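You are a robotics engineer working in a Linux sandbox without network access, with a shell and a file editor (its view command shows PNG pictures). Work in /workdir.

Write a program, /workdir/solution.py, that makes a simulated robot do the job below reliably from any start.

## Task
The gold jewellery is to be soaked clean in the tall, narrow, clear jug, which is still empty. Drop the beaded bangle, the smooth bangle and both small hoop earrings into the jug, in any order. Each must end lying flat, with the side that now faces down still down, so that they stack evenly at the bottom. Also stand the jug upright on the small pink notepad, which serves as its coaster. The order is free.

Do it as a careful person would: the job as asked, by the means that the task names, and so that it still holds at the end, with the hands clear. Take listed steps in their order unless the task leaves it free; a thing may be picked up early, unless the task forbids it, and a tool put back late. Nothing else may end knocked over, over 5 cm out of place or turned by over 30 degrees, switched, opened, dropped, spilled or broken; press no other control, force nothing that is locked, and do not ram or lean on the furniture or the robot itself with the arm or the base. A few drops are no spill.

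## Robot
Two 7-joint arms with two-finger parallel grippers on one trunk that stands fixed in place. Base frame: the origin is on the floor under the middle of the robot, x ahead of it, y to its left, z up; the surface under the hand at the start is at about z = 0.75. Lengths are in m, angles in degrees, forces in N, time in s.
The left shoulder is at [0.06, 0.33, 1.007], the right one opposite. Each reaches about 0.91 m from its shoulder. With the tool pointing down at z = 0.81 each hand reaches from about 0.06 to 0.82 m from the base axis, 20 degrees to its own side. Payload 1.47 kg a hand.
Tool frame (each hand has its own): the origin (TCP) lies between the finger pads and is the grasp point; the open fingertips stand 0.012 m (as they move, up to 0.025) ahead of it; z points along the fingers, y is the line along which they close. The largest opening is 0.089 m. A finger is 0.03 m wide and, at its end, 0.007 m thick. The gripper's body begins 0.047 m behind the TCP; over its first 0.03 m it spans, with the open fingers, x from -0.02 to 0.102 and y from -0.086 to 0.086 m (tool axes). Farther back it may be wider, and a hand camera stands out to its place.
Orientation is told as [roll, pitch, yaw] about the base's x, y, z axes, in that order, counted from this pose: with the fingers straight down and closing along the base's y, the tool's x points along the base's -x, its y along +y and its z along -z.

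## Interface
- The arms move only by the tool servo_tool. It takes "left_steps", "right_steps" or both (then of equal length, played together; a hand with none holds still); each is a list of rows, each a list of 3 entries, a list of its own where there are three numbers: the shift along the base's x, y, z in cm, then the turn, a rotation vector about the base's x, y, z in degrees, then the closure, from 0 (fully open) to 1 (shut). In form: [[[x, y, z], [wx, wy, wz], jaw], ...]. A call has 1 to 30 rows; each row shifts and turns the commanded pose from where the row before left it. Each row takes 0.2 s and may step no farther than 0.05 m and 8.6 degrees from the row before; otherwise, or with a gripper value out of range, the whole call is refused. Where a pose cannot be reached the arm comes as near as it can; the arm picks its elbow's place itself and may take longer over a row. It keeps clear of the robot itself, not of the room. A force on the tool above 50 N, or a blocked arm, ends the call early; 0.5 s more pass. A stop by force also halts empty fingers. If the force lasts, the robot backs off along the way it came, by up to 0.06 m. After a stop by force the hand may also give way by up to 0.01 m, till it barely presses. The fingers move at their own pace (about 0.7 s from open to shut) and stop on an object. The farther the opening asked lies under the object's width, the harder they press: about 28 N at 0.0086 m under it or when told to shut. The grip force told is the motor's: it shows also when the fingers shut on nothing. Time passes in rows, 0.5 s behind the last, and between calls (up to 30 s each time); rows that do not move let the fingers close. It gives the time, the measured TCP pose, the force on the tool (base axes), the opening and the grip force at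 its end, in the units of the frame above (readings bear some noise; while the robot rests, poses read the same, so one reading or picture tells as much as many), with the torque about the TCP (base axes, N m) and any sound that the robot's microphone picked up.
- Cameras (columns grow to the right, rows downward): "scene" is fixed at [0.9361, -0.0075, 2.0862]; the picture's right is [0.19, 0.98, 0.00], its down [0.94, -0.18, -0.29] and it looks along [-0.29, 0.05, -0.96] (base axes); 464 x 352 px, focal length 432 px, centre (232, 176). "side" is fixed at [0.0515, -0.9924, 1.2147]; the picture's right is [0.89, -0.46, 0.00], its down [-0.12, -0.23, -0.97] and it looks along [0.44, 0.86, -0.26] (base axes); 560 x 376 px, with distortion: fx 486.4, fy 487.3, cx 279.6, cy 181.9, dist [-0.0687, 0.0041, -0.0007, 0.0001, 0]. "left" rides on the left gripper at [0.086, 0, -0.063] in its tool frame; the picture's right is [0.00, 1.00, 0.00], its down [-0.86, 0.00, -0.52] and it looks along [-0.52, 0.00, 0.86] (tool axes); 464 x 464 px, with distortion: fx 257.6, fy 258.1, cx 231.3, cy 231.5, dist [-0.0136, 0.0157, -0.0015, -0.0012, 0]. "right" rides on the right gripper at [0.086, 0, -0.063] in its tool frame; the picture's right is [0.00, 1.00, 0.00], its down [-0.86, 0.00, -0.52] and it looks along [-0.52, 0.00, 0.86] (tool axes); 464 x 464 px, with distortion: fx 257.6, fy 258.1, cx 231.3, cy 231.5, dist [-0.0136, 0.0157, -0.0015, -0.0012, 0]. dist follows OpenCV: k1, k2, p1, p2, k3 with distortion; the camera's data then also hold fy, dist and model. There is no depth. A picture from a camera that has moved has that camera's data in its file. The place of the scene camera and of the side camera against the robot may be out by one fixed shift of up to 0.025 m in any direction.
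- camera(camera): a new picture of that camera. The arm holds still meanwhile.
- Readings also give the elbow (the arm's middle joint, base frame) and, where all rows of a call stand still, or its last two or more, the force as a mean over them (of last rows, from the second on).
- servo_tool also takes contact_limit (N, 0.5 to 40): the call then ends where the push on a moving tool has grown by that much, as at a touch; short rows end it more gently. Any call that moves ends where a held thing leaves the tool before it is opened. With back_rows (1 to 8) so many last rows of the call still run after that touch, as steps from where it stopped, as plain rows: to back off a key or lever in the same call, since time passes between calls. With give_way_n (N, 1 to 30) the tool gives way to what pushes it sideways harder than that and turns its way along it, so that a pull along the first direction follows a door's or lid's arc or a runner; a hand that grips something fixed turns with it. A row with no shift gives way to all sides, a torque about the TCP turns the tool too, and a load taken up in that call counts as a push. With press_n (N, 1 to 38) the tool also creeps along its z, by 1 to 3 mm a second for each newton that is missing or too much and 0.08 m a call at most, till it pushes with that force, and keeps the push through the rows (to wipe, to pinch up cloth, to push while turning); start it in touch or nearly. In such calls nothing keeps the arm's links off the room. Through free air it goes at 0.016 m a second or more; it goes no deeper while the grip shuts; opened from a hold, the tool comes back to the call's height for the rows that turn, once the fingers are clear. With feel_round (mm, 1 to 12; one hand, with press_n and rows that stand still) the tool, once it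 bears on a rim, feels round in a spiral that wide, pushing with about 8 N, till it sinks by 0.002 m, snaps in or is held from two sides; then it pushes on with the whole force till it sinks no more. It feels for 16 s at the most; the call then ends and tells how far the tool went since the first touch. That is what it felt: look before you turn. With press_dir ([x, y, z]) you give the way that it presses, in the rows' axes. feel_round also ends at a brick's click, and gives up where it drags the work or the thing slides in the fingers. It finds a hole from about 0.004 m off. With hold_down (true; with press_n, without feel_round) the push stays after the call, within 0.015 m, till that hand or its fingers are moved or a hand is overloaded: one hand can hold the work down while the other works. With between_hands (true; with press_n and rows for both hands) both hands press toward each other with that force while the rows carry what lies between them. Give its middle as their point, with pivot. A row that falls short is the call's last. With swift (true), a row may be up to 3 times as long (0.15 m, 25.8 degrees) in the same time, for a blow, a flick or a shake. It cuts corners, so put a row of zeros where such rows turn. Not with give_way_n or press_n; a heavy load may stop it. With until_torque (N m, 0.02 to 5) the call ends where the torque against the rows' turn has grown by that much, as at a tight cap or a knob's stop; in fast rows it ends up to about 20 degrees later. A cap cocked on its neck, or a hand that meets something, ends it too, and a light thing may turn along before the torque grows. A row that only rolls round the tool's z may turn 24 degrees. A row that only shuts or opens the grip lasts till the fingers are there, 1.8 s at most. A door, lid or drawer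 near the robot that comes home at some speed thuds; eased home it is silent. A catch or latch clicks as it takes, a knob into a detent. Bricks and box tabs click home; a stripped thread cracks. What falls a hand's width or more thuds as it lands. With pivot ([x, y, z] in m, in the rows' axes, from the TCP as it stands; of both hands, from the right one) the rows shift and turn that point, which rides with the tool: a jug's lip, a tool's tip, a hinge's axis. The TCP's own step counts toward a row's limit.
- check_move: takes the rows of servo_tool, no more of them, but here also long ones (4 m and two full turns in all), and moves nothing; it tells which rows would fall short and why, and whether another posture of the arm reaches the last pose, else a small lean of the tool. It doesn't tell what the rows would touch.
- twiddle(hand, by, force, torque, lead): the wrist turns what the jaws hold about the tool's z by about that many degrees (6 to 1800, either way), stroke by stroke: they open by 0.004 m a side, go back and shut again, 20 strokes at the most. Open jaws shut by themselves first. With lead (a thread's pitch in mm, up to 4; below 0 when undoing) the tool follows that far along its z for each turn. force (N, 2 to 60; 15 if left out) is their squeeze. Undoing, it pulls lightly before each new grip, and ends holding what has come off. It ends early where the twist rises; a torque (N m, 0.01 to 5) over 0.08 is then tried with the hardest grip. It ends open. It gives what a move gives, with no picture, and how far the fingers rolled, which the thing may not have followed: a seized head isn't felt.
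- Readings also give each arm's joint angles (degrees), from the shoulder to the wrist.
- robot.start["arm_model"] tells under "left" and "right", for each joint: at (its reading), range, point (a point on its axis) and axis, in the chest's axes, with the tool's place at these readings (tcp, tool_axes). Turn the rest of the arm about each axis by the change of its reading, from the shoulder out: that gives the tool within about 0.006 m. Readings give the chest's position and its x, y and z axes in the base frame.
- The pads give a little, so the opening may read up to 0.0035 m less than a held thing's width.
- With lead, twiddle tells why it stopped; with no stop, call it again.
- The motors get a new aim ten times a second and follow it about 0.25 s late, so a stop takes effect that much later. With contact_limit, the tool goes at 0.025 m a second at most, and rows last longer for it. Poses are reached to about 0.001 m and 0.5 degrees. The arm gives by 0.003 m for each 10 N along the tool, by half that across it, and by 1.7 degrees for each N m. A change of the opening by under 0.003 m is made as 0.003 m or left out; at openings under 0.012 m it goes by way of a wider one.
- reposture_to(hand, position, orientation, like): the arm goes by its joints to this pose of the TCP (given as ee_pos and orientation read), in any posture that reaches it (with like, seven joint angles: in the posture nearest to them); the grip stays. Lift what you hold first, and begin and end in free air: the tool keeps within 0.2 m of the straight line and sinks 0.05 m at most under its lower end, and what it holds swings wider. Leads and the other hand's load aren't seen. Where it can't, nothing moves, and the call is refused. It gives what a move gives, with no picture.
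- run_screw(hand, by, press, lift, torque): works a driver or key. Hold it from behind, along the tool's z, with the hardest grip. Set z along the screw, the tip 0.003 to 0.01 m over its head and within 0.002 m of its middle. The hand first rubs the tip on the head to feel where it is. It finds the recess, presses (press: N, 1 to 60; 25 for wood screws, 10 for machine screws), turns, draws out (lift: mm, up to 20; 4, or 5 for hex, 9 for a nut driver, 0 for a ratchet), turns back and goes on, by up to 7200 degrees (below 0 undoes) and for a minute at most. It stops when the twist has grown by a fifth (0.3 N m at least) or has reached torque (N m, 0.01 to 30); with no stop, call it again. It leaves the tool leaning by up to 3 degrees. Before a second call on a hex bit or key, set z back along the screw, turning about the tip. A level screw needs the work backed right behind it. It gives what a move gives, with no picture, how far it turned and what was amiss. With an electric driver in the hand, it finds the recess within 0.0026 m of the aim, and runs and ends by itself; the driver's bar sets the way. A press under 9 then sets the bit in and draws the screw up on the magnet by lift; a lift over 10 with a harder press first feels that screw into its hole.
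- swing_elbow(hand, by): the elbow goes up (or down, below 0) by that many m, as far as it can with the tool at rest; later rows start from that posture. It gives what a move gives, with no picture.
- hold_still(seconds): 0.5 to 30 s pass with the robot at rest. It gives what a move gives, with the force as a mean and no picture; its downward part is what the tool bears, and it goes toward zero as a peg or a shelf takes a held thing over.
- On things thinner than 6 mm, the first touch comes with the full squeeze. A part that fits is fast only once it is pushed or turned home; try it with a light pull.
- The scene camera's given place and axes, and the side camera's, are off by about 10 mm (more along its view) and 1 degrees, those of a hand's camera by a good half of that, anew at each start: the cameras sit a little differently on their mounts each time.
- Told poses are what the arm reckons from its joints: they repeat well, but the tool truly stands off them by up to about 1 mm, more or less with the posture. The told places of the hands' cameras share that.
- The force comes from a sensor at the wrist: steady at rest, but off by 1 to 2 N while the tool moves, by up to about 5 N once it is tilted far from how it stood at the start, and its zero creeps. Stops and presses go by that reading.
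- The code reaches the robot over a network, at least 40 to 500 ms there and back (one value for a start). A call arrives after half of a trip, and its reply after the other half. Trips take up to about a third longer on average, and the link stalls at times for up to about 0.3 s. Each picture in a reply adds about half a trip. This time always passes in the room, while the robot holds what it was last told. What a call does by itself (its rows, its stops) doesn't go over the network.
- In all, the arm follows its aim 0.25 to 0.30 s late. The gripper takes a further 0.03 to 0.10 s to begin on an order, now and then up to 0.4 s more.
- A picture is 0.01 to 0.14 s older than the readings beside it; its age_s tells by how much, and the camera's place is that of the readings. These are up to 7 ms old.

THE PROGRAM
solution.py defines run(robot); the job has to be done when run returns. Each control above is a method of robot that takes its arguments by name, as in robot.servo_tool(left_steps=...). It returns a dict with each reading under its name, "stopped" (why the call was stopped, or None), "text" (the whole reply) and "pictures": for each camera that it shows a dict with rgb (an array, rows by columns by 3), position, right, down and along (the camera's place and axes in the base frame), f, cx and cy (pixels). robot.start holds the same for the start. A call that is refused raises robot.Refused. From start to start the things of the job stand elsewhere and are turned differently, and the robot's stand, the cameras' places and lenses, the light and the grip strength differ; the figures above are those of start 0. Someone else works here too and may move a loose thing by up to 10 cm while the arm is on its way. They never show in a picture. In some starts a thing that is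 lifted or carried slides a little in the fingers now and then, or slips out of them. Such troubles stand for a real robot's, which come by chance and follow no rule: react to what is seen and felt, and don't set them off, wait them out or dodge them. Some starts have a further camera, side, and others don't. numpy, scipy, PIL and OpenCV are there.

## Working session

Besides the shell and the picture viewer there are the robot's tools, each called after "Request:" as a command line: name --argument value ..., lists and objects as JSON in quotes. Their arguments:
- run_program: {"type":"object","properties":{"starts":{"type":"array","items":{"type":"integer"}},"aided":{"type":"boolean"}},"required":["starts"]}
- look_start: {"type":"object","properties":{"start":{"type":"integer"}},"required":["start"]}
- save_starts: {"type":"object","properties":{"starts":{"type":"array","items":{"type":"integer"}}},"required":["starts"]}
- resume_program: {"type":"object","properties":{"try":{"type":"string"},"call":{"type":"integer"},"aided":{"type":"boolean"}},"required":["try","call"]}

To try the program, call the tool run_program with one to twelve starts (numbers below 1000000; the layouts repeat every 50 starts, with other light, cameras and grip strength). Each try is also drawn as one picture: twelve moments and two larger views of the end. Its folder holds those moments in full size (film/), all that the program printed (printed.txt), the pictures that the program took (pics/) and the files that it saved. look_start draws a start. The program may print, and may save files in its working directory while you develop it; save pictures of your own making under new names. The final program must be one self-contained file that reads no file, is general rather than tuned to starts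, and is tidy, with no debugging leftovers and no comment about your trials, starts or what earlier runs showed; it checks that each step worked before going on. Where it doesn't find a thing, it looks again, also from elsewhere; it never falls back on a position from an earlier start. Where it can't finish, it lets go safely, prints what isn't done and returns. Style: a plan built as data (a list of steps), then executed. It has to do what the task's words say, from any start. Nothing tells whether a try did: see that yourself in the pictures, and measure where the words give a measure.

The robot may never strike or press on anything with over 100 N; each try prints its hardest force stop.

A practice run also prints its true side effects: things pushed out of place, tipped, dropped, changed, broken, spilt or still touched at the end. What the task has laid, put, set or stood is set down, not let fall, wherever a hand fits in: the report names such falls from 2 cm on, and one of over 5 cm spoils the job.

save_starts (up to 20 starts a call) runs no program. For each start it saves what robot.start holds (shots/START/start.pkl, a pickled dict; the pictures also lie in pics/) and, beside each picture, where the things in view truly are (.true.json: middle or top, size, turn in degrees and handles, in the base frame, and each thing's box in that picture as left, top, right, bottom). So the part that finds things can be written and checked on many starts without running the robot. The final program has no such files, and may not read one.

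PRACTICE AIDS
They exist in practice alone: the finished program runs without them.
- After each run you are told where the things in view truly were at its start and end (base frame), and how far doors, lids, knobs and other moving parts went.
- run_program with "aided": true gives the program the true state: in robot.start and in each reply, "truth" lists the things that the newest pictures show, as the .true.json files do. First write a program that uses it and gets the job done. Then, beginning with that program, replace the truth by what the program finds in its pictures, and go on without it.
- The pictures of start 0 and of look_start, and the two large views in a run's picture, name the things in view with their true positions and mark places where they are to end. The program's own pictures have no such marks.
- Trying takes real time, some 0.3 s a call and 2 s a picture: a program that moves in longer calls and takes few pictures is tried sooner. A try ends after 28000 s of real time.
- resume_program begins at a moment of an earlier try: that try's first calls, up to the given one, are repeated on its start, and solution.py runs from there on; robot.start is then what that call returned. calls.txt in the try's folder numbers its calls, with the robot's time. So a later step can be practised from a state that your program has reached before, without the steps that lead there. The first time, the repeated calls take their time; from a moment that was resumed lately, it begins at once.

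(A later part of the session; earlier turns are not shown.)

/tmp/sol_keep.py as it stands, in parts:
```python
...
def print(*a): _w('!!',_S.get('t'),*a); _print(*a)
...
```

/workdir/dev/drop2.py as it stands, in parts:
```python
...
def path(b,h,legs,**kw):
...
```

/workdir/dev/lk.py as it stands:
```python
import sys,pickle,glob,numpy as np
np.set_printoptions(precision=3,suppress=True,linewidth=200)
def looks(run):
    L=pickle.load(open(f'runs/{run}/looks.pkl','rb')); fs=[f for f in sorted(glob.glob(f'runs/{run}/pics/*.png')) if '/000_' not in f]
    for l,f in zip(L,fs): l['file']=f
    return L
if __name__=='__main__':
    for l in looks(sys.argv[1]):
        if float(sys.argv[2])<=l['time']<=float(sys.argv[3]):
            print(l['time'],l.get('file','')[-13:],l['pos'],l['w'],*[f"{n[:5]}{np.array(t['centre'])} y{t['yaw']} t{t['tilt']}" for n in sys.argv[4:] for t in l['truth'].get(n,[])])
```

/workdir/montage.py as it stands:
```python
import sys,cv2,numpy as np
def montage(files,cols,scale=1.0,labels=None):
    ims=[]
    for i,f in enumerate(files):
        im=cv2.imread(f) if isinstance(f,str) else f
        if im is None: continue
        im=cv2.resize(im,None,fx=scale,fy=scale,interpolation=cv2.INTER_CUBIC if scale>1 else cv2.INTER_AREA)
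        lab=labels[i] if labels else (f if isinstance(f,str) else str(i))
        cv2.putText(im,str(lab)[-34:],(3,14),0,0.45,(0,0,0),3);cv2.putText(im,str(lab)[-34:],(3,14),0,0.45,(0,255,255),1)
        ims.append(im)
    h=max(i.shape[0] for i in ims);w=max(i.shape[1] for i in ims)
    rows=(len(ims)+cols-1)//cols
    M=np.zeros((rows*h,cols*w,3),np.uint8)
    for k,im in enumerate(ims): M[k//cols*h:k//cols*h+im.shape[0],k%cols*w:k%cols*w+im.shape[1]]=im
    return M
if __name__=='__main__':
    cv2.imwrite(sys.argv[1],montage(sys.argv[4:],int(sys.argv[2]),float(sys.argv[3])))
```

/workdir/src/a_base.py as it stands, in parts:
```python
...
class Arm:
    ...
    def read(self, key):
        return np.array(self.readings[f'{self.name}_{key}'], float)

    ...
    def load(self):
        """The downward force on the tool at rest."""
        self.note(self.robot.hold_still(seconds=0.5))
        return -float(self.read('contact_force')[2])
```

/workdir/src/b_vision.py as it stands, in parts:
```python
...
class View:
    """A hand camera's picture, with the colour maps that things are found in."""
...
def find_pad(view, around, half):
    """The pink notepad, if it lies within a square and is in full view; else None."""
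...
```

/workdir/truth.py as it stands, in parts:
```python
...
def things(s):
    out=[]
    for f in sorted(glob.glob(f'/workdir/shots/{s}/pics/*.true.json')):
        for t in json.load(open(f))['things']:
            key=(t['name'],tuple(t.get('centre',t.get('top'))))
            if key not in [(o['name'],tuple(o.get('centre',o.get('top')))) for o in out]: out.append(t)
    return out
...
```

View /workdir/start0/pics/000_scene.png

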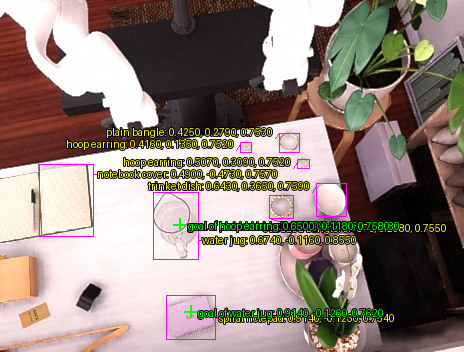

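```bash
cd /workdir; cat truth.py; cat dev/vis.py; python3 - <<'E'
from truth import things
import numpy as np
for s in range(40):
    T=things(s)
    line=f'{s:2d} '
    for t in T:
        n=t['name']
        if n in('water jug','spiral notepad','hoop earring','plain bangle','beaded bangle'):
            c=t['centre']
            line+=f"{n[:2]}({c[0]:.2f},{c[1]:.2f},{t.get('yaw',0):.0f}) "
    print(line)
print([ (t['name'],np.round(t['centre'],2).tolist(),np.round(t.get('size',[]),3).tolist()) for t in things(0)])
E
```

```text
import json,glob,pickle,numpy as np
def things(s):
    out=[]
    for f in sorted(glob.glob(f'/workdir/shots/{s}/pics/*.true.json')):
        for t in json.load(open(f))['things']:
            key=(t['name'],tuple(t.get('centre',t.get('top'))))
            if key not in [(o['name'],tuple(o.get('centre',o.get('top')))) for o in out]: out.append(t)
    return out
def start(s): return pickle.load(open(f'/workdir/shots/{s}/start.pkl','rb'))
if __name__=='__main__':
  for s in range(40):
    T=things(s);d=start(s)
    line=f'{s:2d} {"S" if "side" in d["pictures"] else "-"} '
    for n in ['jug','spiral notepad','beaded bangle','plain bangle','hoop earring','trinket dish']:
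        for t in T:
            if t['name']==n:
                c=t.get('centre',t.get('top'))
                line+=f"{n[:3]}({c[0]:.2f},{c[1]:.2f}" + (f",{c[2]:.3f},{t['yaw']:.0f}) " if n in('jug','spiral notepad') else ') ')
    print(line)
  sz={}
  for s in range(40):
    for t in things(s): sz.setdefault(t['name'],set()).add(tuple(t.get('size',[])))
  print(sz)
import json,cv2,numpy as np
def load(f):
    p=json.load(open(f.replace('.png','.json')))
    p={k:(np.array(v) if isinstance(v,list) else v) for k,v in p.items()}
    p['rgb']=cv2.imread(f)[:,:,::-1].copy(); return p
def proj(p,X):
    d=X-p['position']; z=d@p['along']; x=d@p['right']/z; y=d@p['down']/z
    if 'dist' in p:
        k1,k2,p1,p2,k3=p['dist']; r2=x*x+y*y; k=1+k1*r2+k2*r2*r2+k3*r2**3
        x,y=x*k+2*p1*x*y+p2*(r2+2*x*x),y*k+p1*(r2+2*y*y)+2*p2*x*y
    return np.stack([p['cx']+p['f']*x,p['cy']+p.get('fy',p['f'])*y],-1)
def rect(p,o,ex,ey,xr,yr,res=.0005,grid=.01):
    xs=np.arange(xr[0],xr[1],res); ys=np.arange(yr[1],yr[0],-res)
    X=np.array(o)+xs[None,:,None]*np.array(ex)+ys[:,None,None]*np.array(ey)
    uv=proj(p,X).astype(np.float32)
    im=cv2.remap(p['rgb'][:,:,::-1].copy(),uv[...,0],uv[...,1],cv2.INTER_CUBIC)
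    if grid:
        for gx in np.arange(np.ceil(xr[0]/grid),xr[1]/grid):
            for gy in np.arange(np.ceil(yr[0]/grid),yr[1]/grid):
                big=gx%5==0 and gy%5==0
                cv2.circle(im,(int(round((gx*grid-xr[0])/res)),int(round((yr[1]-gy*grid)/res))),2 if big else 1,(0,0,255) if big else (255,120,0),-1)
    return im
 0 be(0.64,0.21,-100) pl(0.42,0.28,-108) ho(0.51,0.31,4) ho(0.42,0.14,-126) wa(0.67,-0.12,5) sp(0.91,-0.13,98) 
 1 be(0.47,0.33,0) pl(0.29,0.37,-144) ho(0.40,0.22,-83) ho(0.24,0.15,139) wa(0.39,0.08,-45) sp(0.78,0.11,30) 
 2 be(0.52,0.13,-147) pl(0.47,0.32,111) ho(0.59,0.27,-84) ho(0.43,0.22,-109) wa(0.41,-0.10,-10) sp(0.79,0.01,-144) 
 3 be(0.64,0.19,-79) pl(0.46,0.28,-67) ho(0.64,0.28,3) ho(0.65,0.08,-30) wa(0.61,-0.20,-61) sp(0.89,-0.15,12) 
 4 be(0.60,0.22,-176) pl(0.48,0.20,45) ho(0.68,0.25,0) ho(0.37,0.23,-43) wa(0.64,0.04,-175) sp(0.90,-0.12,-101) 
 5 be(0.54,0.22,82) pl(0.42,0.27,-155) ho(0.63,0.25,0) ho(0.40,0.10,-78) wa(0.65,0.05,37) sp(0.64,-0.15,139) 
 6 be(0.57,0.28,0) pl(0.42,0.32,26) ho(0.56,0.19,8) ho(0.33,0.14,61) wa(0.42,-0.02,-96) sp(0.60,0.06,96) 
 7 be(0.42,0.23,-132) pl(0.27,0.34,27) ho(0.47,0.12,-74) ho(0.39,0.13,-167) wa(0.27,0.02,80) sp(0.78,-0.04,-154) 
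 8 be(0.63,0.19,20) pl(0.52,0.32,144) ho(0.54,0.20,177) ho(0.46,0.06,-130) wa(0.71,-0.12,-5) sp(0.89,-0.14,-98) 
 9 be(0.62,0.33,0) pl(0.50,0.31,34) ho(0.68,0.30,0) ho(0.53,0.22,-133) wa(0.51,0.03,-51) sp(0.81,-0.03,-55) 
10 be(0.62,0.28,0) pl(0.46,0.29,80) ho(0.59,0.16,169) ho(0.48,0.16,132) wa(0.57,0.05,0) sp(0.61,-0.12,-141) 
11 be(0.56,0.20,83) pl(0.56,0.08,117) ho(0.65,0.20,139) ho(0.39,-0.03,-125) wa(0.59,-0.17,177) sp(0.87,0.09,-20) 
12 be(0.56,0.15,43) pl(0.46,0.30,54) ho(0.46,0.17,46) ho(0.37,0.33,51) wa(0.65,-0.05,151) sp(0.88,-0.05,8) 
13 be(0.58,0.30,-84) pl(0.42,0.30,-101) ho(0.59,0.21,27) ho(0.45,0.18,-95) wa(0.63,-0.02,-86) sp(0.85,0.02,6) 
14 be(0.54,0.17,175) pl(0.41,0.28,-157) ho(0.66,0.09,-52) ho(0.35,-0.01,174) wa(0.57,-0.03,-1) sp(0.82,0.02,145) 
15 be(0.67,0.22,140) pl(0.47,0.33,160) ho(0.59,0.38,15) ho(0.47,0.15,-80) wa(0.66,-0.09,-74) sp(0.86,0.05,34) 
16 be(0.56,0.18,8) pl(0.41,0.32,-76) ho(0.69,0.12,-97) ho(0.45,0.22,64) wa(0.51,0.01,-2) sp(0.75,-0.17,-41) 
17 be(0.62,0.33,0) pl(0.54,0.22,174) ho(0.63,0.24,-64) ho(0.53,0.33,110) wa(0.43,0.06,-137) sp(0.83,0.12,176) 
18 be(0.67,0.28,0) pl(0.45,0.19,-128) ho(0.73,0.25,0) ho(0.57,0.15,158) wa(0.69,-0.19,-93) sp(0.84,-0.01,-166) 
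19 be(0.59,0.18,89) pl(0.41,0.15,-17) ho(0.50,0.17,-64) ho(0.41,0.01,-76) wa(0.55,-0.07,151) sp(0.79,-0.03,-120) 
20 be(0.64,0.24,87) pl(0.44,0.27,63) ho(0.58,0.15,-59) ho(0.66,0.15,22) wa(0.55,-0.03,79) sp(0.79,-0.02,-150) 
21 be(0.50,0.20,58) pl(0.36,0.30,0) ho(0.61,0.23,108) ho(0.34,0.10,-127) wa(0.58,-0.01,34) sp(0.80,-0.02,41) 
22 be(0.62,0.24,-127) pl(0.40,0.28,-167) ho(0.76,0.02,-120) ho(0.51,0.30,177) wa(0.59,0.04,-140) sp(0.83,-0.20,-179) 
23 be(0.62,0.28,0) pl(0.43,0.09,4) ho(0.51,0.16,134) ho(0.53,0.22,35) wa(0.57,-0.10,-158) sp(0.86,-0.17,96) 
24 be(0.55,0.37,-2) pl(0.49,0.22,4) ho(0.69,0.20,42) ho(0.58,0.21,-60) wa(0.61,-0.08,-70) sp(0.84,-0.13,137) 
25 be(0.60,0.15,-53) pl(0.42,0.28,67) ho(0.52,0.33,-167) ho(0.45,-0.01,172) wa(0.58,-0.03,108) sp(0.89,-0.01,56) 
26 be(0.47,0.33,0) pl(0.33,0.35,27) ho(0.47,0.14,-131) ho(0.42,0.21,108) wa(0.38,-0.13,-3) sp(0.76,0.11,-164) 
27 be(0.60,0.11,-163) pl(0.42,0.29,13) ho(0.56,0.22,160) ho(0.38,0.04,-157) wa(0.56,-0.14,-15) sp(0.79,0.01,179) 
28 be(0.51,0.26,-55) pl(0.58,0.10,-171) ho(0.69,0.19,-133) ho(0.48,0.06,-146) wa(0.54,-0.14,-121) sp(0.84,0.07,-64) 
29 be(0.67,0.33,0) pl(0.47,0.29,128) ho(0.58,0.27,-34) ho(0.59,0.16,-7) wa(0.57,0.01,38) sp(0.80,-0.03,126) 
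30 be(0.54,0.19,178) pl(0.35,0.16,-77) ho(0.62,0.22,177) ho(0.36,0.04,-4) wa(0.57,-0.15,12) sp(0.74,0.02,115) 
31 be(0.59,0.30,-158) pl(0.47,0.37,-37) ho(0.86,0.14,122) ho(0.49,0.27,153) wa(0.44,0.09,95) sp(0.62,-0.05,-138) 
32 be(0.59,0.26,-10) pl(0.40,0.10,177) ho(0.49,0.30,-79) ho(0.39,0.01,-148) wa(0.50,-0.17,49) sp(0.82,-0.04,-152) 
33 be(0.55,0.19,-69) pl(0.43,0.32,-77) ho(0.65,0.26,70) ho(0.41,0.19,136) wa(0.59,0.00,117) sp(0.79,0.05,-22) 
34 be(0.41,0.25,-19) pl(0.25,0.36,-146) ho(0.61,0.15,-165) ho(0.38,0.38,-137) wa(0.41,-0.15,-7) sp(0.76,0.14,178) 
35 be(0.46,0.12,76) pl(0.45,0.30,70) ho(0.57,0.24,1) ho(0.46,0.21,162) wa(0.44,-0.08,128) sp(0.83,0.08,69) 
36 be(0.65,0.24,179) pl(0.45,0.31,116) ho(0.73,0.25,0) ho(0.43,0.18,66) wa(0.55,-0.11,13) sp(0.76,-0.18,-135) 
37 be(0.59,0.20,-9) pl(0.50,0.33,-88) ho(0.68,0.25,0) ho(0.41,0.34,-107) wa(0.42,-0.14,-124) sp(0.66,-0.13,-116) 
38 be(0.57,0.17,-140) pl(0.45,0.27,104) ho(0.68,0.25,0) ho(0.44,0.03,-75) wa(0.59,-0.05,-94) sp(0.78,-0.13,-159) 
39 be(0.62,0.28,0) pl(0.55,0.15,-177) ho(0.66,0.12,14) ho(0.40,-0.06,-50) wa(0.55,-0.11,41) sp(0.87,-0.15,103) Traceback (most recent call last):
  File "<stdin>", line 12, in <module>
KeyError: 'centre'
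```

```bash
cd /workdir; ls runs | sed 's/_.*//' | uniq -c | tr '\n' ' '; for r in runs/025_* runs/026_*; do echo "== $r"; head -c 700 $r/printed.txt; done
```

```text
      1 003       1 004       1 005       1 006       1 007       3 008       5 009       1 010       1 011       1 012       1 013       1 014       1 015       1 016       1 017       1 018       1 019       2 020       2 021       2 022       8 023       5 024      12 025       4 026      12 027       4 028       4 029       1 030      12 031       1 032       6 033       2 034       4 035 == runs/025_start127
EFPB 0.019
   STOPPED 16.0 stopped in row 4 (left hand): the force on the tool changed by as much as w [0.3835, 0.0402, 0.7734] [0.1, 0.0, 1.0]
   STOPPED 20.7 stopped in row 1 (left hand): the held thing left the tool; the commanded p [0.3839, 0.0403, 0.7744] [-0.1, 0.0, 3.2]
54 [0.0 0.6 1.8] @(18,0)t0 -> h(33,-7,2)t0
   STOPPED 43.3 stopped in row 4 (left hand): the force on the tool changed by as much as w [0.5564, 0.22, 0.7734] [0.1, -0.3, 0.6]
116 [0.0 0.6 2.1] @(-20,1)t1 -> h(-25,1,2)t0 h(33,-7,2)t0
   STOPPED 69.3 stopped in row 4 (left hand): the force on the tool changed by as much as w [0.4251, 0.2891, 0.7667] [0.3, -0.4, 1.2]
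9 [0.0 0.6 2.2] @(0,-1)t0 -> h(-29,1,2)t0 h(34,-7,2)t0 == runs/025_start177
EFPB 0.019
   STOPPED 13.9 stopped in row 4 (left hand): the force on the tool changed by as much as w [0.3846, 0.0407, 0.7738] [-0.3, 0.1, 0.8]
37 [0.0 0.6 1.6] @(19,1)t0 -> h(22,1,2)t0
   STOPPED 40.9 stopped in row 4 (left hand): the force on the tool changed by as much as w [0.5562, 0.2198, 0.7739] [0.0, -0.4, 0.1]
   STOPPED 46.0 stopped in row 1 (left hand): the held thing left the tool; the commanded p [0.5562, 0.2198, 0.7751] [0.0, 0.0, 0.7]
3 [0.0 0.6 0.8] @(-19,0)t0 -> h(-21,0,2)t0 h(22,1,2)t0
   STOPPED 63.2 stopped in row 4 (left hand): the force on the tool changed by as much as w [0.4253, 0.2893, 0.7669] [0.1, 0.0, 0.6]
25 [0.0 0.6 0.2] @(0,0)t0 -> h(-21,0,2)t0 h(22,1,2)t0 p(0,== runs/025_start227
EFPB 0.019
   STOPPED 16.1 stopped in row 4 (left hand): the force on the tool changed by as much as w [0.3836, 0.0393, 0.7744] [0.1, 0.0, 0.4]
   STOPPED 26.6 stopped in row 1 (left hand): the held thing left the tool; the commanded p [0.3833, 0.0394, 0.7752] [-0.2, -0.2, 2.9]
92 [0.0 0.6 6.8][0.0 0.3 6.0][0.0 0.0 7.5][0.0 -0.3 1.6] @(19,0)t0 -> 
   STOPPED 44.0 stopped in row 4 (left hand): the force on the tool changed by as much as w [0.5558, 0.2198, 0.7748] [-0.2, -0.2, 0.8]
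17 [0.0 0.6 1.1] @(-19,0)t0 -> h(-18,8,-6)t180
   STOPPED 64.1 stopped in row 4 (left hand): the force on the tool changed by as much as w [0.4256, 0.2892, 0.7678] [-1.1, -0.4, 1.3]
35 [0.0 0.6 0.0] @(-1,1)t0 -> h(-== runs/025_start277
EFPB 0.024
   STOPPED 12.6 stopped in row 4 (left hand): the force on the tool changed by as much as w [0.3838, 0.0398, 0.7736] [-0.1, -0.4, 0.4]
   STOPPED 19.0 stopped in row 1 (left hand): the held thing left the tool; the commanded p [0.3839, 0.0396, 0.7744] [-0.1, 0.0, -0.1]
150 [0.3 0.9 7.1][0.3 0.6 2.0] @(24,-1)t1 -> h(30,-3,2)t0
   STOPPED 38.3 stopped in row 4 (left hand): the force on the tool changed by as much as w [0.5563, 0.2195, 0.7739] [-0.3, -0.3, -0.1]
slip hoop earring [-0.3 0.3 0.0]
   STOPPED 56.8 stopped in row 4 (left hand): the force on the tool changed by as much as w [0.5565, 0.2188, 0.774] [0.1, -0.1, -0.4]
10 [0.0 0.6 1.9] @(-24,0)t0 -> h(-33,-1,2)t0 h(30,-3,2)t0
== runs/025_start327
EFPB 0.024
   STOPPED 15.6 stopped in row 4 (left hand): the force on the tool changed by as much as w [0.3839, 0.0406, 0.7737] [0.1, -0.1, 0.5]
166 [0.0 0.6 2.2] @(24,0)t0 -> h(29,-1,2)t0
   STOPPED 42.4 stopped in row 4 (left hand): the force on the tool changed by as much as w [0.5564, 0.2207, 0.7735] [0.1, -0.1, 0.6]
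107 [0.0 0.6 10.4][0.0 0.3 5.3][0.0 0.0 5.7][0.0 -0.3 5.3] @(-24,-1)t0 -> h(-28,-2,2)t0 h(29,-1,2)t0
   STOPPED 76.9 stopped in row 4 (left hand): the force on the tool changed by as much as w [0.4255, 0.2886, 0.7666] [0.2, 0.0, 0.9]
10 [0.0 0.6 2.2] @(0,-1)t0 -> h(-28,-2,2)t0 h(29,-1,2)t0 p(0,-1,7)t0
   STOPPED 102.5 stopped in row 4 (left hand): the force on the tool chang== runs/025_start377
EFPB 0.024
   STOPPED 16.6 stopped in row 4 (left hand): the force on the tool changed by as much as w [0.3846, 0.0399, 0.7735] [-0.1, -0.1, 0.7]
136 [0.0 0.6 1.5] @(22,1)t4 -> h(29,6,2)t0
   STOPPED 47.4 stopped in row 4 (left hand): the force on the tool changed by as much as w [0.557, 0.2193, 0.7736] [0.1, -0.3, 0.4]
   STOPPED 55.1 stopped in row 1 (left hand): the held thing left the tool; the commanded p [0.5566, 0.219, 0.7761] [-0.3, -0.4, -0.1]
12 [9.2 9.8 0.1] @(1,-37)t18 -> h(5,-30,12)t10
   STOPPED 73.6 stopped in row 4 (left hand): the force on the tool changed by as much as w [0.4244, 0.289, 0.7665] [0.3, 0.0, 1.0]
25 [0.0 0.6 2.3] @(0,-1)t0 -> h(4,-30,2)t0 p(1,5,5)t4
   STOPPED== runs/025_start427
EFPB 0.024
   STOPPED 14.3 stopped in row 4 (left hand): the force on the tool changed by as much as w [0.3837, 0.0402, 0.7736] [-0.3, 0.1, 0.6]
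92 [0.0 0.6 2.1] @(24,0)t0 -> h(34,-1,2)t0
   STOPPED 37.3 stopped in row 4 (left hand): the force on the tool changed by as much as w [0.5555, 0.2204, 0.7736] [-0.3, 0.1, 0.5]
   STOPPED 41.6 stopped in row 1 (left hand): the held thing left the tool; the commanded p [0.5565, 0.2194, 0.7744] [0.1, -0.1, 1.8]
136 [0.0 0.6 2.2] @(-24,0)t0 -> h(-35,-4,2)t0 h(34,-1,2)t0
   STOPPED 59.5 stopped in row 4 (left hand): the force on the tool changed by as much as w [0.4246, 0.2883, 0.7666] [0.0, 0.1, 1.0]
slip plain bangle [0.0 0.6 0.2]
   STOPPED 78.7 stop== runs/025_start477
EFBP 0.019
   STOPPED 12.7 stopped in row 4 (left hand): the force on the tool changed by as much as w [0.384, 0.0398, 0.7734] [0.2, -0.1, 0.5]
50 [0.0 0.6 0.8] @(19,1)t0 -> h(28,-4,2)t0
   STOPPED 32.8 stopped in row 4 (left hand): the force on the tool changed by as much as w [0.5564, 0.2199, 0.7733] [-0.4, 0.2, 0.5]
163 [0.0 0.6 1.2] @(-18,0)t0 -> h(-22,1,2)t0 h(28,-4,2)t0
   STOPPED 51.2 stopped in row 4 (left hand): the force on the tool changed by as much as w [0.604, 0.112, 0.763] [-0.2, 0.0, 1.3]
33 [0.0 0.6 1.1] @(0,1)t0 -> h(-22,1,2)t0 h(28,-4,2)t0 b(1,2,10)t0
   STOPPED 70.5 stopped in row 4 (left hand): the force on the tool changed by as much as w [0.4251, 0.2885, 0.7669] [0.0, == runs/025_start527
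EFPB 0.024
   STOPPED 13.3 stopped in row 4 (left hand): the force on the tool changed by as much as w [0.3842, 0.0401, 0.7736] [-0.2, -0.1, 0.5]
138 [-0.4 0.2 0.7] @(23,1)t0 -> h(25,0,2)t0
   STOPPED 38.0 stopped in row 4 (left hand): the force on the tool changed by as much as w [0.5568, 0.2197, 0.7736] [-0.6, -0.1, 0.7]
35 [0.0 0.6 0.3] @(-23,-1)t0 -> h(-28,-2,2)t0 h(25,0,2)t0
   STOPPED 59.6 stopped in row 4 (left hand): the force on the tool changed by as much as w [0.4255, 0.289, 0.7665] [0.1, 0.1, 0.7]
slip plain bangle [0.0 0.6 0.4]
   STOPPED 80.6 stopped in row 4 (left hand): the force on the tool changed by as much as w [0.4216, 0.2706, 0.7666] [-0.1, 0.0, 0.7]
19 [0.0 0.6 2.4] @(== runs/025_start577
EFPB 0.024
   STOPPED 13.3 stopped in row 4 (left hand): the force on the tool changed by as much as w [0.3839, 0.0404, 0.7737] [0.3, 0.7, 0.4]
177 [-0.6 0.0 6.8][-0.6 -0.3 5.8][-0.6 -0.6 2.9] @(23,0)t0 -> h(25,0,2)t0
   STOPPED 44.5 stopped in row 4 (left hand): the force on the tool changed by as much as w [0.5559, 0.2194, 0.7736] [-0.1, 0.4, 0.2]
110 [0.0 0.6 7.2][0.5 0.8 6.1][0.5 0.5 1.1] @(-24,0)t0 -> h(-28,0,2)t0 h(25,0,2)t0
   STOPPED 72.2 stopped in row 4 (left hand): the force on the tool changed by as much as w [0.4248, 0.2891, 0.7666] [0.1, 0.2, 0.5]
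36 [0.3 0.9 2.6] @(-1,0)t0 -> h(-28,0,2)t0 h(25,0,2)t0 p(-1,0,7)t0
   STOPPED 94.4 stopped in row 4 (left hand): the force on the to== runs/025_start627
EFPB 0.024
   STOPPED 14.2 stopped in row 4 (left hand): the force on the tool changed by as much as w [0.3838, 0.0398, 0.774] [0.1, 0.0, 0.0]
97 [0.0 0.6 1.7] @(23,1)t0 -> h(26,3,2)t0
   STOPPED 41.5 stopped in row 4 (left hand): the force on the tool changed by as much as w [0.5562, 0.22, 0.774] [0.1, -0.2, 0.1]
   STOPPED 48.3 stopped in row 1 (left hand): the held thing left the tool; the commanded p [0.5556, 0.2199, 0.7746] [-0.4, -0.1, 2.1]
114 [0.0 0.6 6.5][0.0 0.3 0.6] @(-24,0)t0 -> h(-30,0,2)t0 h(26,3,2)t0
   STOPPED 68.1 stopped in row 4 (left hand): the force on the tool changed by as much as w [0.4249, 0.2884, 0.7672] [-0.1, -0.2, 0.7]
27 [0.0 0.6 0.4] @(0,0)t0 -> h(-30,0,2)t0 h(== runs/025_start677
EFBP 0.024
   STOPPED 14.4 stopped in row 4 (left hand): the force on the tool changed by as much as w [0.3843, 0.0403, 0.7738] [-0.1, 0.1, 0.0]
154 [0.0 0.6 0.1] @(24,1)t0 -> h(27,-1,2)t0
   STOPPED 40.4 stopped in row 4 (left hand): the force on the tool changed by as much as w [0.5556, 0.2196, 0.774] [-0.2, 0.1, 0.6]
66 [0.0 0.6 2.4] @(-25,1)t0 -> h(-31,0,2)t0 h(27,-1,2)t0
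   STOPPED 62.9 stopped in row 4 (left hand): the force on the tool changed by as much as w [0.6036, 0.1121, 0.7638] [-0.2, 0.5, 1.1]
44 [0.0 0.6 1.0] @(1,0)t0 -> h(-31,0,2)t0 h(27,-1,2)t0 b(0,0,10)t0
   STOPPED 84.9 stopped in row 4 (left hand): the force on the tool changed by as much as w [0.425, 0.2894, 0.7667] [-0.== runs/026_start27
plain bangle
[(0.05, 0.0502, 0.1), (0.0403, 0.0399, 0.2), (0.0606, 0.0607, 0.0), (0.0702, 0.07, 0.0)]
0.4 66.0:0.0,0.3>-0.3,0.1LOST  66.7:0.0,0.0>0.0,0.2h3  67.7:0.0,0.5>0.0,0.2h3  63.4:0.0,0.1>0.0,0.0LOST
0.6 63.4:0.0,2.3>0.0,2.1h2  67.7:0.0,0.7>0.0,0.1h3  66.7:0.0,3.1>0.0,2.2h3  64.7:0.0,2.4>0.0,2.2h3
0.8 63.4:0.0,2.1>0.0,1.8h3  67.7:0.0,0.7>0.0,0.4h3  66.7:0.0,2.4>0.0,2.0h3  65.3:0.0,2.6>0.0,1.9h3
0.9 63.4:0.0,2.0>0.0,2.5h2  67.7:0.0,3.0>0.0,2.7h2  66.7:0.0,2.7>0.0,2.4h3  65.3:0.0,2.2>0.0,2.3h2
1.0 63.7:-0.3,2.2>-0.3,2.1h2  67.7:0.0,2.8>0.0,2.7h3  66.7:0.0,26.9>0.0,27.0h2  65.3:0.0,2.6>0.0,2.8h3
1.2 64.7:0.0,16.6>0.0,26.6h2  67.7:0.0,3.0>0.0,2.9h3  66.7:-0.4,1.9>-0.4,2.1h3  64.7:0.0,27.2>== runs/026_start427
beaded bangle
[(0.05, 0.0499, 0.0), (0.0403, 0.04, 0.0), (0.0606, 0.0608, 0.1), (0.0702, 0.0699, 0.1)]
0.4 75.7:0.0,1.0>0.0,0.6h5  73.6:0.0,1.5>0.0,0.7h5  76.7:0.0,0.7>0.0,0.5h5  74.4:0.0,0.9>0.0,0.3h4
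0.6 74.1:0.0,0.7>0.0,14.4h5  75.7:0.0,0.9>0.0,0.7h5  76.4:0.0,0.7>0.0,1.0h6  72.0:0.0,0.7>0.0,0.5h4
0.8 72.0:0.0,2.4>0.0,2.3h5  76.4:0.0,2.8>0.0,3.1h6  75.1:0.0,2.6>0.0,2.4h5  74.4:0.0,0.8>0.0,0.8h5
0.9 73.3:0.0,0.9>-0.5,0.2h6  76.7:0.0,0.8>0.0,0.5h6  75.1:0.0,0.5>0.0,0.3h5  74.9:0.0,0.7>-0.5,0.4h5
1.0 73.3:0.0,2.0>0.0,2.2h5  76.7:0.0,2.7>0.0,2.9h6  74.9:0.0,2.7>0.0,2.4h5  75.1:0.0,0.7>-0.2,0.7h5
1.2 74.9:0.0,2.8>0.0,2.8h6  76.7:0.0,2.7>-1.0,0.1LOST  73.3:0.0,2.1>0.0,2.6h5  76.4:0.0,3.1>-0.5,2== runs/026_start527
beaded bangle
[(0.05, 0.0499, 0.1), (0.0403, 0.04, 0.1), (0.0606, 0.0608, 0.0), (0.0702, 0.0701, 0.1)]
0.4 75.6:0.0,0.8>0.0,0.6h5  73.5:0.0,0.8>-0.3,0.3h5  76.9:0.0,0.9>0.0,0.8h5  74.7:0.0,1.2>0.0,0.5h6
0.6 74.4:0.0,0.8>0.0,0.0h5  75.3:0.0,0.5>0.0,0.7h5  76.9:0.0,1.0>0.0,0.8h5  71.9:0.0,1.1>0.0,0.5h4
0.8 71.9:0.0,2.8>0.0,2.9h5  76.3:0.0,2.7>0.0,3.2h6  75.6:0.0,0.8>0.0,0.5h5  74.1:0.0,0.7>-0.6,0.5h5
0.9 71.9:0.0,2.3>0.0,2.3h5  76.3:0.0,2.5>0.0,2.7h6  75.6:0.0,2.2>0.0,3.2h5  74.1:0.0,0.7>-0.6,0.5h5
1.0 71.9:0.0,2.6>0.0,2.4h5  76.3:0.0,3.1>0.0,2.4h5  75.6:0.0,2.6>0.0,2.5h6  74.1:0.0,1.0>-0.6,0.7h5
1.2 73.2:0.0,2.9>0.0,1.8h6  76.9:0.0,2.8>0.0,3.2h5  74.7:-0.3,2.5>-0.3,2.5h6  75.3:0.0,2.9>0.0,2.6== runs/026_start577
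beaded bangle
[(0.05, 0.0499, 0.0), (0.0403, 0.04, 0.0), (0.0606, 0.0609, 0.1), (0.0702, 0.0699, 0.1)]
0.4 75.7:0.0,1.0>0.0,0.9h5  73.7:0.0,0.4>-0.6,0.2h5  76.8:0.0,0.8>0.0,0.6h6  74.8:0.0,0.2>-0.3,0.8h5
0.6 74.5:0.0,0.8>-0.6,0.7h6  75.7:0.0,0.9>-0.6,0.1h5  76.8:0.0,1.1>0.0,1.4h6  72.5:-0.6,1.0>-0.6,0.1LOST
0.8 71.9:0.0,2.6>0.0,2.6h5  76.3:0.0,3.1>0.0,2.9h6  75.7:0.0,0.4>0.0,0.8h5  73.9:0.0,2.5>0.0,2.8h5
0.9 71.9:0.0,2.6>0.0,2.8h5  76.3:0.0,2.7>0.0,2.8h5  75.7:0.0,0.9>0.0,0.7h5  73.9:0.0,0.8>-0.2,0.0LOST
1.0 71.9:0.0,2.7>0.0,2.2h5  76.3:0.0,2.8>-1.2,0.0LOST  75.7:0.0,2.8>0.0,2.5h5  73.7:0.0,2.3>0.0,2.6h5
1.2 73.7:-0.6,0.9>0.0,1.6LOST  76.3:0.0,26.9>0.0,27.0LOST  75.1:0.0,2.5>0.0,2.6h5  74.8:
```

```bash
cd /workdir; for s in 12 3; do echo == $s; cat runs/031_start$s/trace.txt | cut -c1-200; done
```

```text
== 12
survey t 23.3 views 3 ['b3(-1,1)', 's3(-2,2)', 'h3(-1,2)', 'h3(-2,3)'] jug [ 0.687 -0.062] 151 pad [ 0.89 -0.04]
  jug right err 1,-6 -1 q1.00 gold 0
rim right t 54.8 [ 0.65 -0.11  0.98] [ 0.57 -0.12  0.98] 5
  jug right err -1,-2 -1 q1.00 gold 0
pick hoop earring [0.455 0.173] left side -15 lean 0 cost 0.007 t 57.8
  sight ba 0,2 seen 3,2 -2 tilt 0 ho q0.85 post 0.032
  sight ba 0,2 seen 1,2 -4 tilt 0 ho q0.92 post 0.116
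  grip 35.9/28.0 40.7/0.1 36.3/2.6 z 0.7741 Fz 1.4
  held t 80.4 tilt -1.5 off -0,-1,0 err 0,1,-0 true tilt 0 from jug -92,269,-192
  held t 84.9 tilt -3.0 off -1,-1,-0 err 0,1,0 true tilt 0 from jug 15,13,39
  held t 86.9 tilt -2.0 off -0,-0,-0 err 1,1,1 true tilt 0 from jug 17,14,4
  jug left err 0,0 0 q1.00 gold 422
dropped True t 92.8 h(20,19,2)t0
pick hoop earring [0.372 0.328] left side -15 lean 0 cost 0.177 t 92.8
  sight ba -0,1 seen 0,1 -4 tilt 0 ho q0.86 post 0.029
  sight ba 0,1 seen 1,1 -4 tilt 0 ho q0.85 post 0.121
  grip 35.9/28.3 40.7/0.1 35.9/1.8 z 0.7741 Fz 2.5
  held t 114.9 tilt -4.2 off -0,-0,-0 err -1,1,-0 true tilt 0 from jug -176,423,-192
  held t 120.8 tilt -0.8 off -1,-1,-0 err -0,-1,-0 true tilt 0 from jug -14,-15,39
  held t 122.7 tilt -0.4 off 0,-1,0 err -1,-1,0 true tilt 0 from jug -16,-15,5
  held t 124.5 tilt -0.5 off -0,-0,-0 err -2,-1,0 true tilt 0 from jug -14,-16,4
  jug left err -0,0 0 q1.00 gold 895
dropped True t 131.3 h(20,19,2)t0 h(-16,-19,2)t0
pick smooth bangle [0.46  0.303] left side 0 lean 0 cost 0.005 t 131.3
  sight ba -1,0 seen -1,0  tilt 0 sm q1.00 
  sight ba -1,0 seen -1,0  tilt 0 sm q1.00 
   stop 151.7 left stopped in row 1 (left hand): the held thing left the tool; the comman [0.4608 0.3025 0.7689]
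  grip 67.3/28.0 72.2/0.2 67.3/2.2 z 0.7689 Fz 1.2
  held t 153.0 tilt 0.0 off 1,-1,-0 err -1,-0,1 true tilt 0 from jug -88,399,-192
  held t 157.3 tilt 0.0 off 0,-1,0 err -1,0,0 true tilt 0 from jug 0,0,39
  held t 159.2 tilt -0.2 off 0,-0,-0 err -1,0,-0 true tilt 0 from jug 1,0,6
  jug left err -0,0 0 q1.00 gold 2368
dropped True t 164.2 h(20,19,2)t0 h(-16,-19,2)t0 p(1,0,7)t0
pick beaded bangle [0.554 0.153] left side -15 lean 0 cost 0.000 t 164.2
  sight ba -1,0 seen -1,0  tilt 0 be q1.00 
  sight ba -1,0 seen -0,0  tilt 0 be q0.99 
   stop 184.4 left stopped in row 1 (left hand): the held thing left the tool; the comman [0.5543 0.153  0.7672]
  grip 74.7/27.0 79.5/0.1 74.7/3.0 z 0.7672 Fz 1.1
!! 185.4 drop the beaded bangle into the jug: the left arm fell short: stopped in row 3 (left hand): the held thing left the tool; the commanded pose is now the measured one
  jug left err -0,0 0 q1.00 gold 2371
dropped False t 189.3 h(20,19,2)t0 h(-16,-19,2)t0 p(1,0,7)t0
survey t 206.0 views 3 ['b3(-1,-0)', 'b2(0,-3)', 'h2(1,-2)', 'h0(13,-11)'] jug [ 0.548 -0.095] -135 pad [ 0.873 -0.045]
pick beaded bangle [0.553 0.154] left side -15 lean 0 cost 0.000 t 206.0
  sight ba -1,0 seen -1,0  tilt 0 be q1.00 
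  sight ba -1,-0 seen -1,-0  tilt 0 be q1.00 
   stop 236.1 left stopped in row 1 (left hand): the held thing left the tool; the comman [0.5532 0.1533 0.7678]
  grip 72.5/27.9 78.1/0.3 72.2/0.8 77.3/0.1 72.2/1.4 78.1/0.0 72.2/0.7 78.1/0.1 72.2/0.8 77.7/0.0 72.2/1.6 z 0.7678 Fz 0.3
  held t 239.4 tilt -0.3 off 3,-1,0 err -1,0,0 true tilt 0 from jug 7,249,-189
  held t 243.4 tilt 0.1 off 3,-0,-0 err -1,1,0 true tilt 0 from jug 2,-1,42
  held t 245.4 tilt 0.1 off 2,-0,-0 err -1,1,-0 true tilt 0 from jug 0,0,8
  jug left err -0,0 0 q0.99 gold 3238
dropped True t 250.5 h(20,19,2)t0 h(-16,-19,2)t0 p(1,0,7)t0 b(0,0,16)t0
  jug right err -0,0 -1 q0.99 gold 3126
handle w 0.0133 off -1,-1,0 [ 34.  -6.  -8. 146.  84.  11. -98.]
  jug right err -1,0 0 q0.99 gold 2677
stands True t 292.4 jug-pad -2,3 tilt 0 h(21,19,11)t0 h(-16,-19,11)t0 p(2,0,16)t0 b(1,0,25)t0
elbow 0.332 cpu 35
== 3
survey t 20.6 views 3 ['b3(0,0)', 's3(0,-1)', 'h3(1,0)', 'h3(3,0)'] jug [ 0.596 -0.188] -61 pad [ 0.88  -0.148]
  jug right err 4,3 -1 q0.97 gold 0
rim right t 49.3 [ 0.65 -0.16  0.98] [ 0.55 -0.14  0.98] 5
  jug right err -2,-1 0 q1.00 gold 0
pick hoop earring [0.654 0.077] left side -30 lean 0 cost 0.000 t 51.9
  sight ba 2,-0 seen 2,-0 0 tilt 0 ho q0.83 post 0.026
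  sight ba 2,-1 seen 2,-1 -2 tilt 0 ho q0.89 post 0.114
  grip 35.3/27.8 39.9/0.0 35.3/2.5 z 0.7746 Fz 0.6
  held t 74.2 tilt -0.5 off 0,-0,0 err 1,-1,0 true tilt 0 from jug 121,194,-193
  held t 79.7 tilt -0.2 off 0,1,0 err 2,-1,0 true tilt 0 from jug 19,3,39
  held t 81.7 tilt 0.3 off 1,0,0 err 2,0,0 true tilt 0 from jug 20,3,4
  jug left err 1,-0 0 q1.00 gold 410
dropped True t 87.1 h(33,8,2)t0
pick hoop earring [0.642 0.279] left side -120 lean 0 cost 0.089 t 87.1
  sight ba 2,-0 seen 2,-1 -2 tilt 0 ho q0.85 post 0.020
  sight ba 2,-0 seen 1,-0 -2 tilt 0 ho q0.94 post 0.113
  grip 36.1/27.5 40.7/0.0 36.1/5.3 z 0.7747 Fz 1.4
  held t 110.1 tilt -0.7 off -0,-0,0 err 1,0,0 true tilt 0 from jug 111,395,-193
  held t 117.6 tilt -0.5 off 0,1,-0 err 0,0,0 true tilt 0 from jug -20,-5,39
  held t 119.5 tilt -0.6 off 0,1,0 err 0,0,0 true tilt 0 from jug -22,-5,4
  jug left err 1,-0 0 q1.00 gold 817
dropped True t 126.2 h(-29,-4,2)t0 h(33,8,2)t0
pick smooth bangle [0.456 0.275] left side 0 lean 0 cost 0.052 t 126.2
  sight ba 1,-1 seen 1,-0  tilt 0 sm q1.00 
  sight ba 1,-0 seen 1,0  tilt 0 sm q1.00 
  grip 63.1/28.1 68.4/0.1 63.1/1.4 68.0/0.1 63.1/27.1 68.4/0.0 63.1/1.8 z 0.7702 Fz 2.8
  held t 151.9 tilt -0.6 off 1,0,-0 err 1,-0,1 true tilt 0 from jug -76,393,-193
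  held t 156.1 tilt 0.6 off 1,1,-0 err 2,-0,1 true tilt 0 from jug -1,-1,40
  held t 158.1 tilt 0.4 off 1,0,0 err 1,-0,0 true tilt 0 from jug -1,1,5
  held t 159.6 tilt 0.8 off 1,0,0 err 2,-0,1 true tilt 0 from jug 0,-0,4
  jug left err 0,-1 0 q1.00 gold 2286
dropped True t 164.9 h(-29,-4,2)t0 h(33,8,2)t0 p(0,-0,7)t0
pick beaded bangle [0.644 0.194] left side -30 lean 0 cost 0.007 t 164.9
  sight ba 1,-0 seen 1,-0  tilt 0 be q1.00 
  sight ba 1,-0 seen 0,-0  tilt 0 be q0.97 
  grip 76.8/27.9 82.5/0.0 76.8/1.1 81.7/0.0 76.8/1.9 z 0.767 Fz 0.6
  held t 186.9 tilt -0.9 off -0,-0,-0 err 0,-0,-0 true tilt 0 from jug 113,311,-189
  held t 192.0 tilt -0.4 off -0,1,0 err -0,-1,-0 true tilt 0 from jug 0,1,43
  held t 194.4 tilt -0.1 off -0,1,-0 err -0,-1,-0 true tilt 0 from jug -48,26,7
  held t 196.7 tilt -0.1 off -0,0,-0 err 0,-1,-1 true tilt 0 from jug 0,1,8
  jug left err 0,-1 0 q1.00 gold 3211
dropped True t 202.4 h(-29,-4,2)t0 h(33,8,2)t0 p(0,-0,7)t0 b(0,1,16)t0
  jug right err 0,-1 0 q1.00 gold 2979
handle w 0.0137 off -0,-0,1 [ 31. -10.  -9. 150.  80.  14. -99.]
  jug right err -6,-1 0 q0.90 gold 1991
stands True t 246.4 jug-pad 5,-1 tilt 0 h(-29,1,11)t0 h(35,3,11)t0 p(1,-0,16)t0 b(-0,2,25)t0
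elbow 0.3342 cpu 24
```

```bash
cd /workdir; cat > dev/w1.py <<'E'
import sys,glob,time; sys.path[:0]=['/workdir','/workdir/dev']
from vis import load
from lk import looks
exec(open('src/a_base.py').read()+open('src/b_vision.py').read())
fs=[]
for r in sorted(glob.glob('runs/03[01]_*')):
    r=r[5:]
    try: L=looks(r)
    except Exception as e: continue
    for l in L:
        if l['arm']=='right' and .007<l['w']<.02 and 'file' in l and r!='031_start7':
            v=View(load(l['file']),l['mount']); t=l['truth']['spiral notepad'][0]
            p=find_pad(v,np.array(t['centre']),.11)
            print(r,l['time'],l['w'],l['file'],t['centre'],t['size'],p and (p.centre-t['centre']).round(3)); fs.append(l['file'])
print(' '.join(fs)); open('/tmp/fs','w').write(' '.join(fs))
E
python3 dev/w1.py; python3 montage.py /tmp/m.png 4 0.8 $(cat /tmp/fs)
```

```text
030_start0 226.4 0.0132 runs/030_start0/pics/174_right.png [0.914, -0.126, 0.754] [0.125, 0.088, 0.009] None
031_start1 213.0 0.0132 runs/031_start1/pics/155_right.png [0.78, 0.109, 0.754] [0.125, 0.088, 0.009] None
031_start11 421.4 0.0108 runs/031_start11/pics/288_right.png [0.869, 0.088, 0.754] [0.125, 0.088, 0.009] None
031_start12 280.3 0.0133 runs/031_start12/pics/205_right.png [0.879, -0.048, 0.754] [0.125, 0.088, 0.009] None
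031_start17 229.9 0.0137 runs/031_start17/pics/175_right.png [0.831, 0.12, 0.754] [0.125, 0.088, 0.009] None
031_start18 724.2 0.0137 runs/031_start18/pics/340_right.png [0.839, -0.008, 0.754] [0.125, 0.088, 0.009] None
031_start22 384.8 0.016 runs/031_start22/pics/240_right.png [0.92, -0.261, 0.754] [0.125, 0.088, 0.009] None
031_start22 456.1 0.0133 runs/031_start22/pics/278_right.png [0.92, -0.261, 0.754] [0.125, 0.088, 0.009] None
031_start25 419.3 0.0109 runs/031_start25/pics/278_right.png [0.885, -0.011, 0.754] [0.125, 0.088, 0.009] None
031_start3 232.8 0.0133 runs/031_start3/pics/179_right.png [0.891, -0.147, 0.754] [0.125, 0.088, 0.009] None
031_start31 434.0 0.0131 runs/031_start31/pics/221_right.png [0.625, -0.054, 0.754] [0.125, 0.088, 0.009] None
031_start34 520.0 0.0141 runs/031_start34/pics/348_right.png [0.809, 0.19, 0.754] [0.125, 0.088, 0.009] None
031_start34 619.7 0.0131 runs/031_start34/pics/404_right.png [0.812, 0.193, 0.754] [0.125, 0.088, 0.009] None
031_start4 400.2 0.0132 runs/031_start4/pics/268_right.png [0.897, -0.124, 0.754] [0.125, 0.088, 0.009] None
runs/030_start0/pics/174_right.png runs/031_start1/pics/155_right.png runs/031_start11/pics/288_right.png runs/031_start12/pics/205_right.png runs/031_start17/pics/175_right.png runs/031_start18/pics/340_right.png runs/031_start22/pics/240_right.png runs/031_start22/pics/278_right.png runs/031_start25/pics/278_right.png runs/031_start3/pics/179_right.png runs/031_start31/pics/221_right.png runs/031_start34/pics/348_right.png runs/031_start34/pics/404_right.png runs/031_start4/pics/268_right.png
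```

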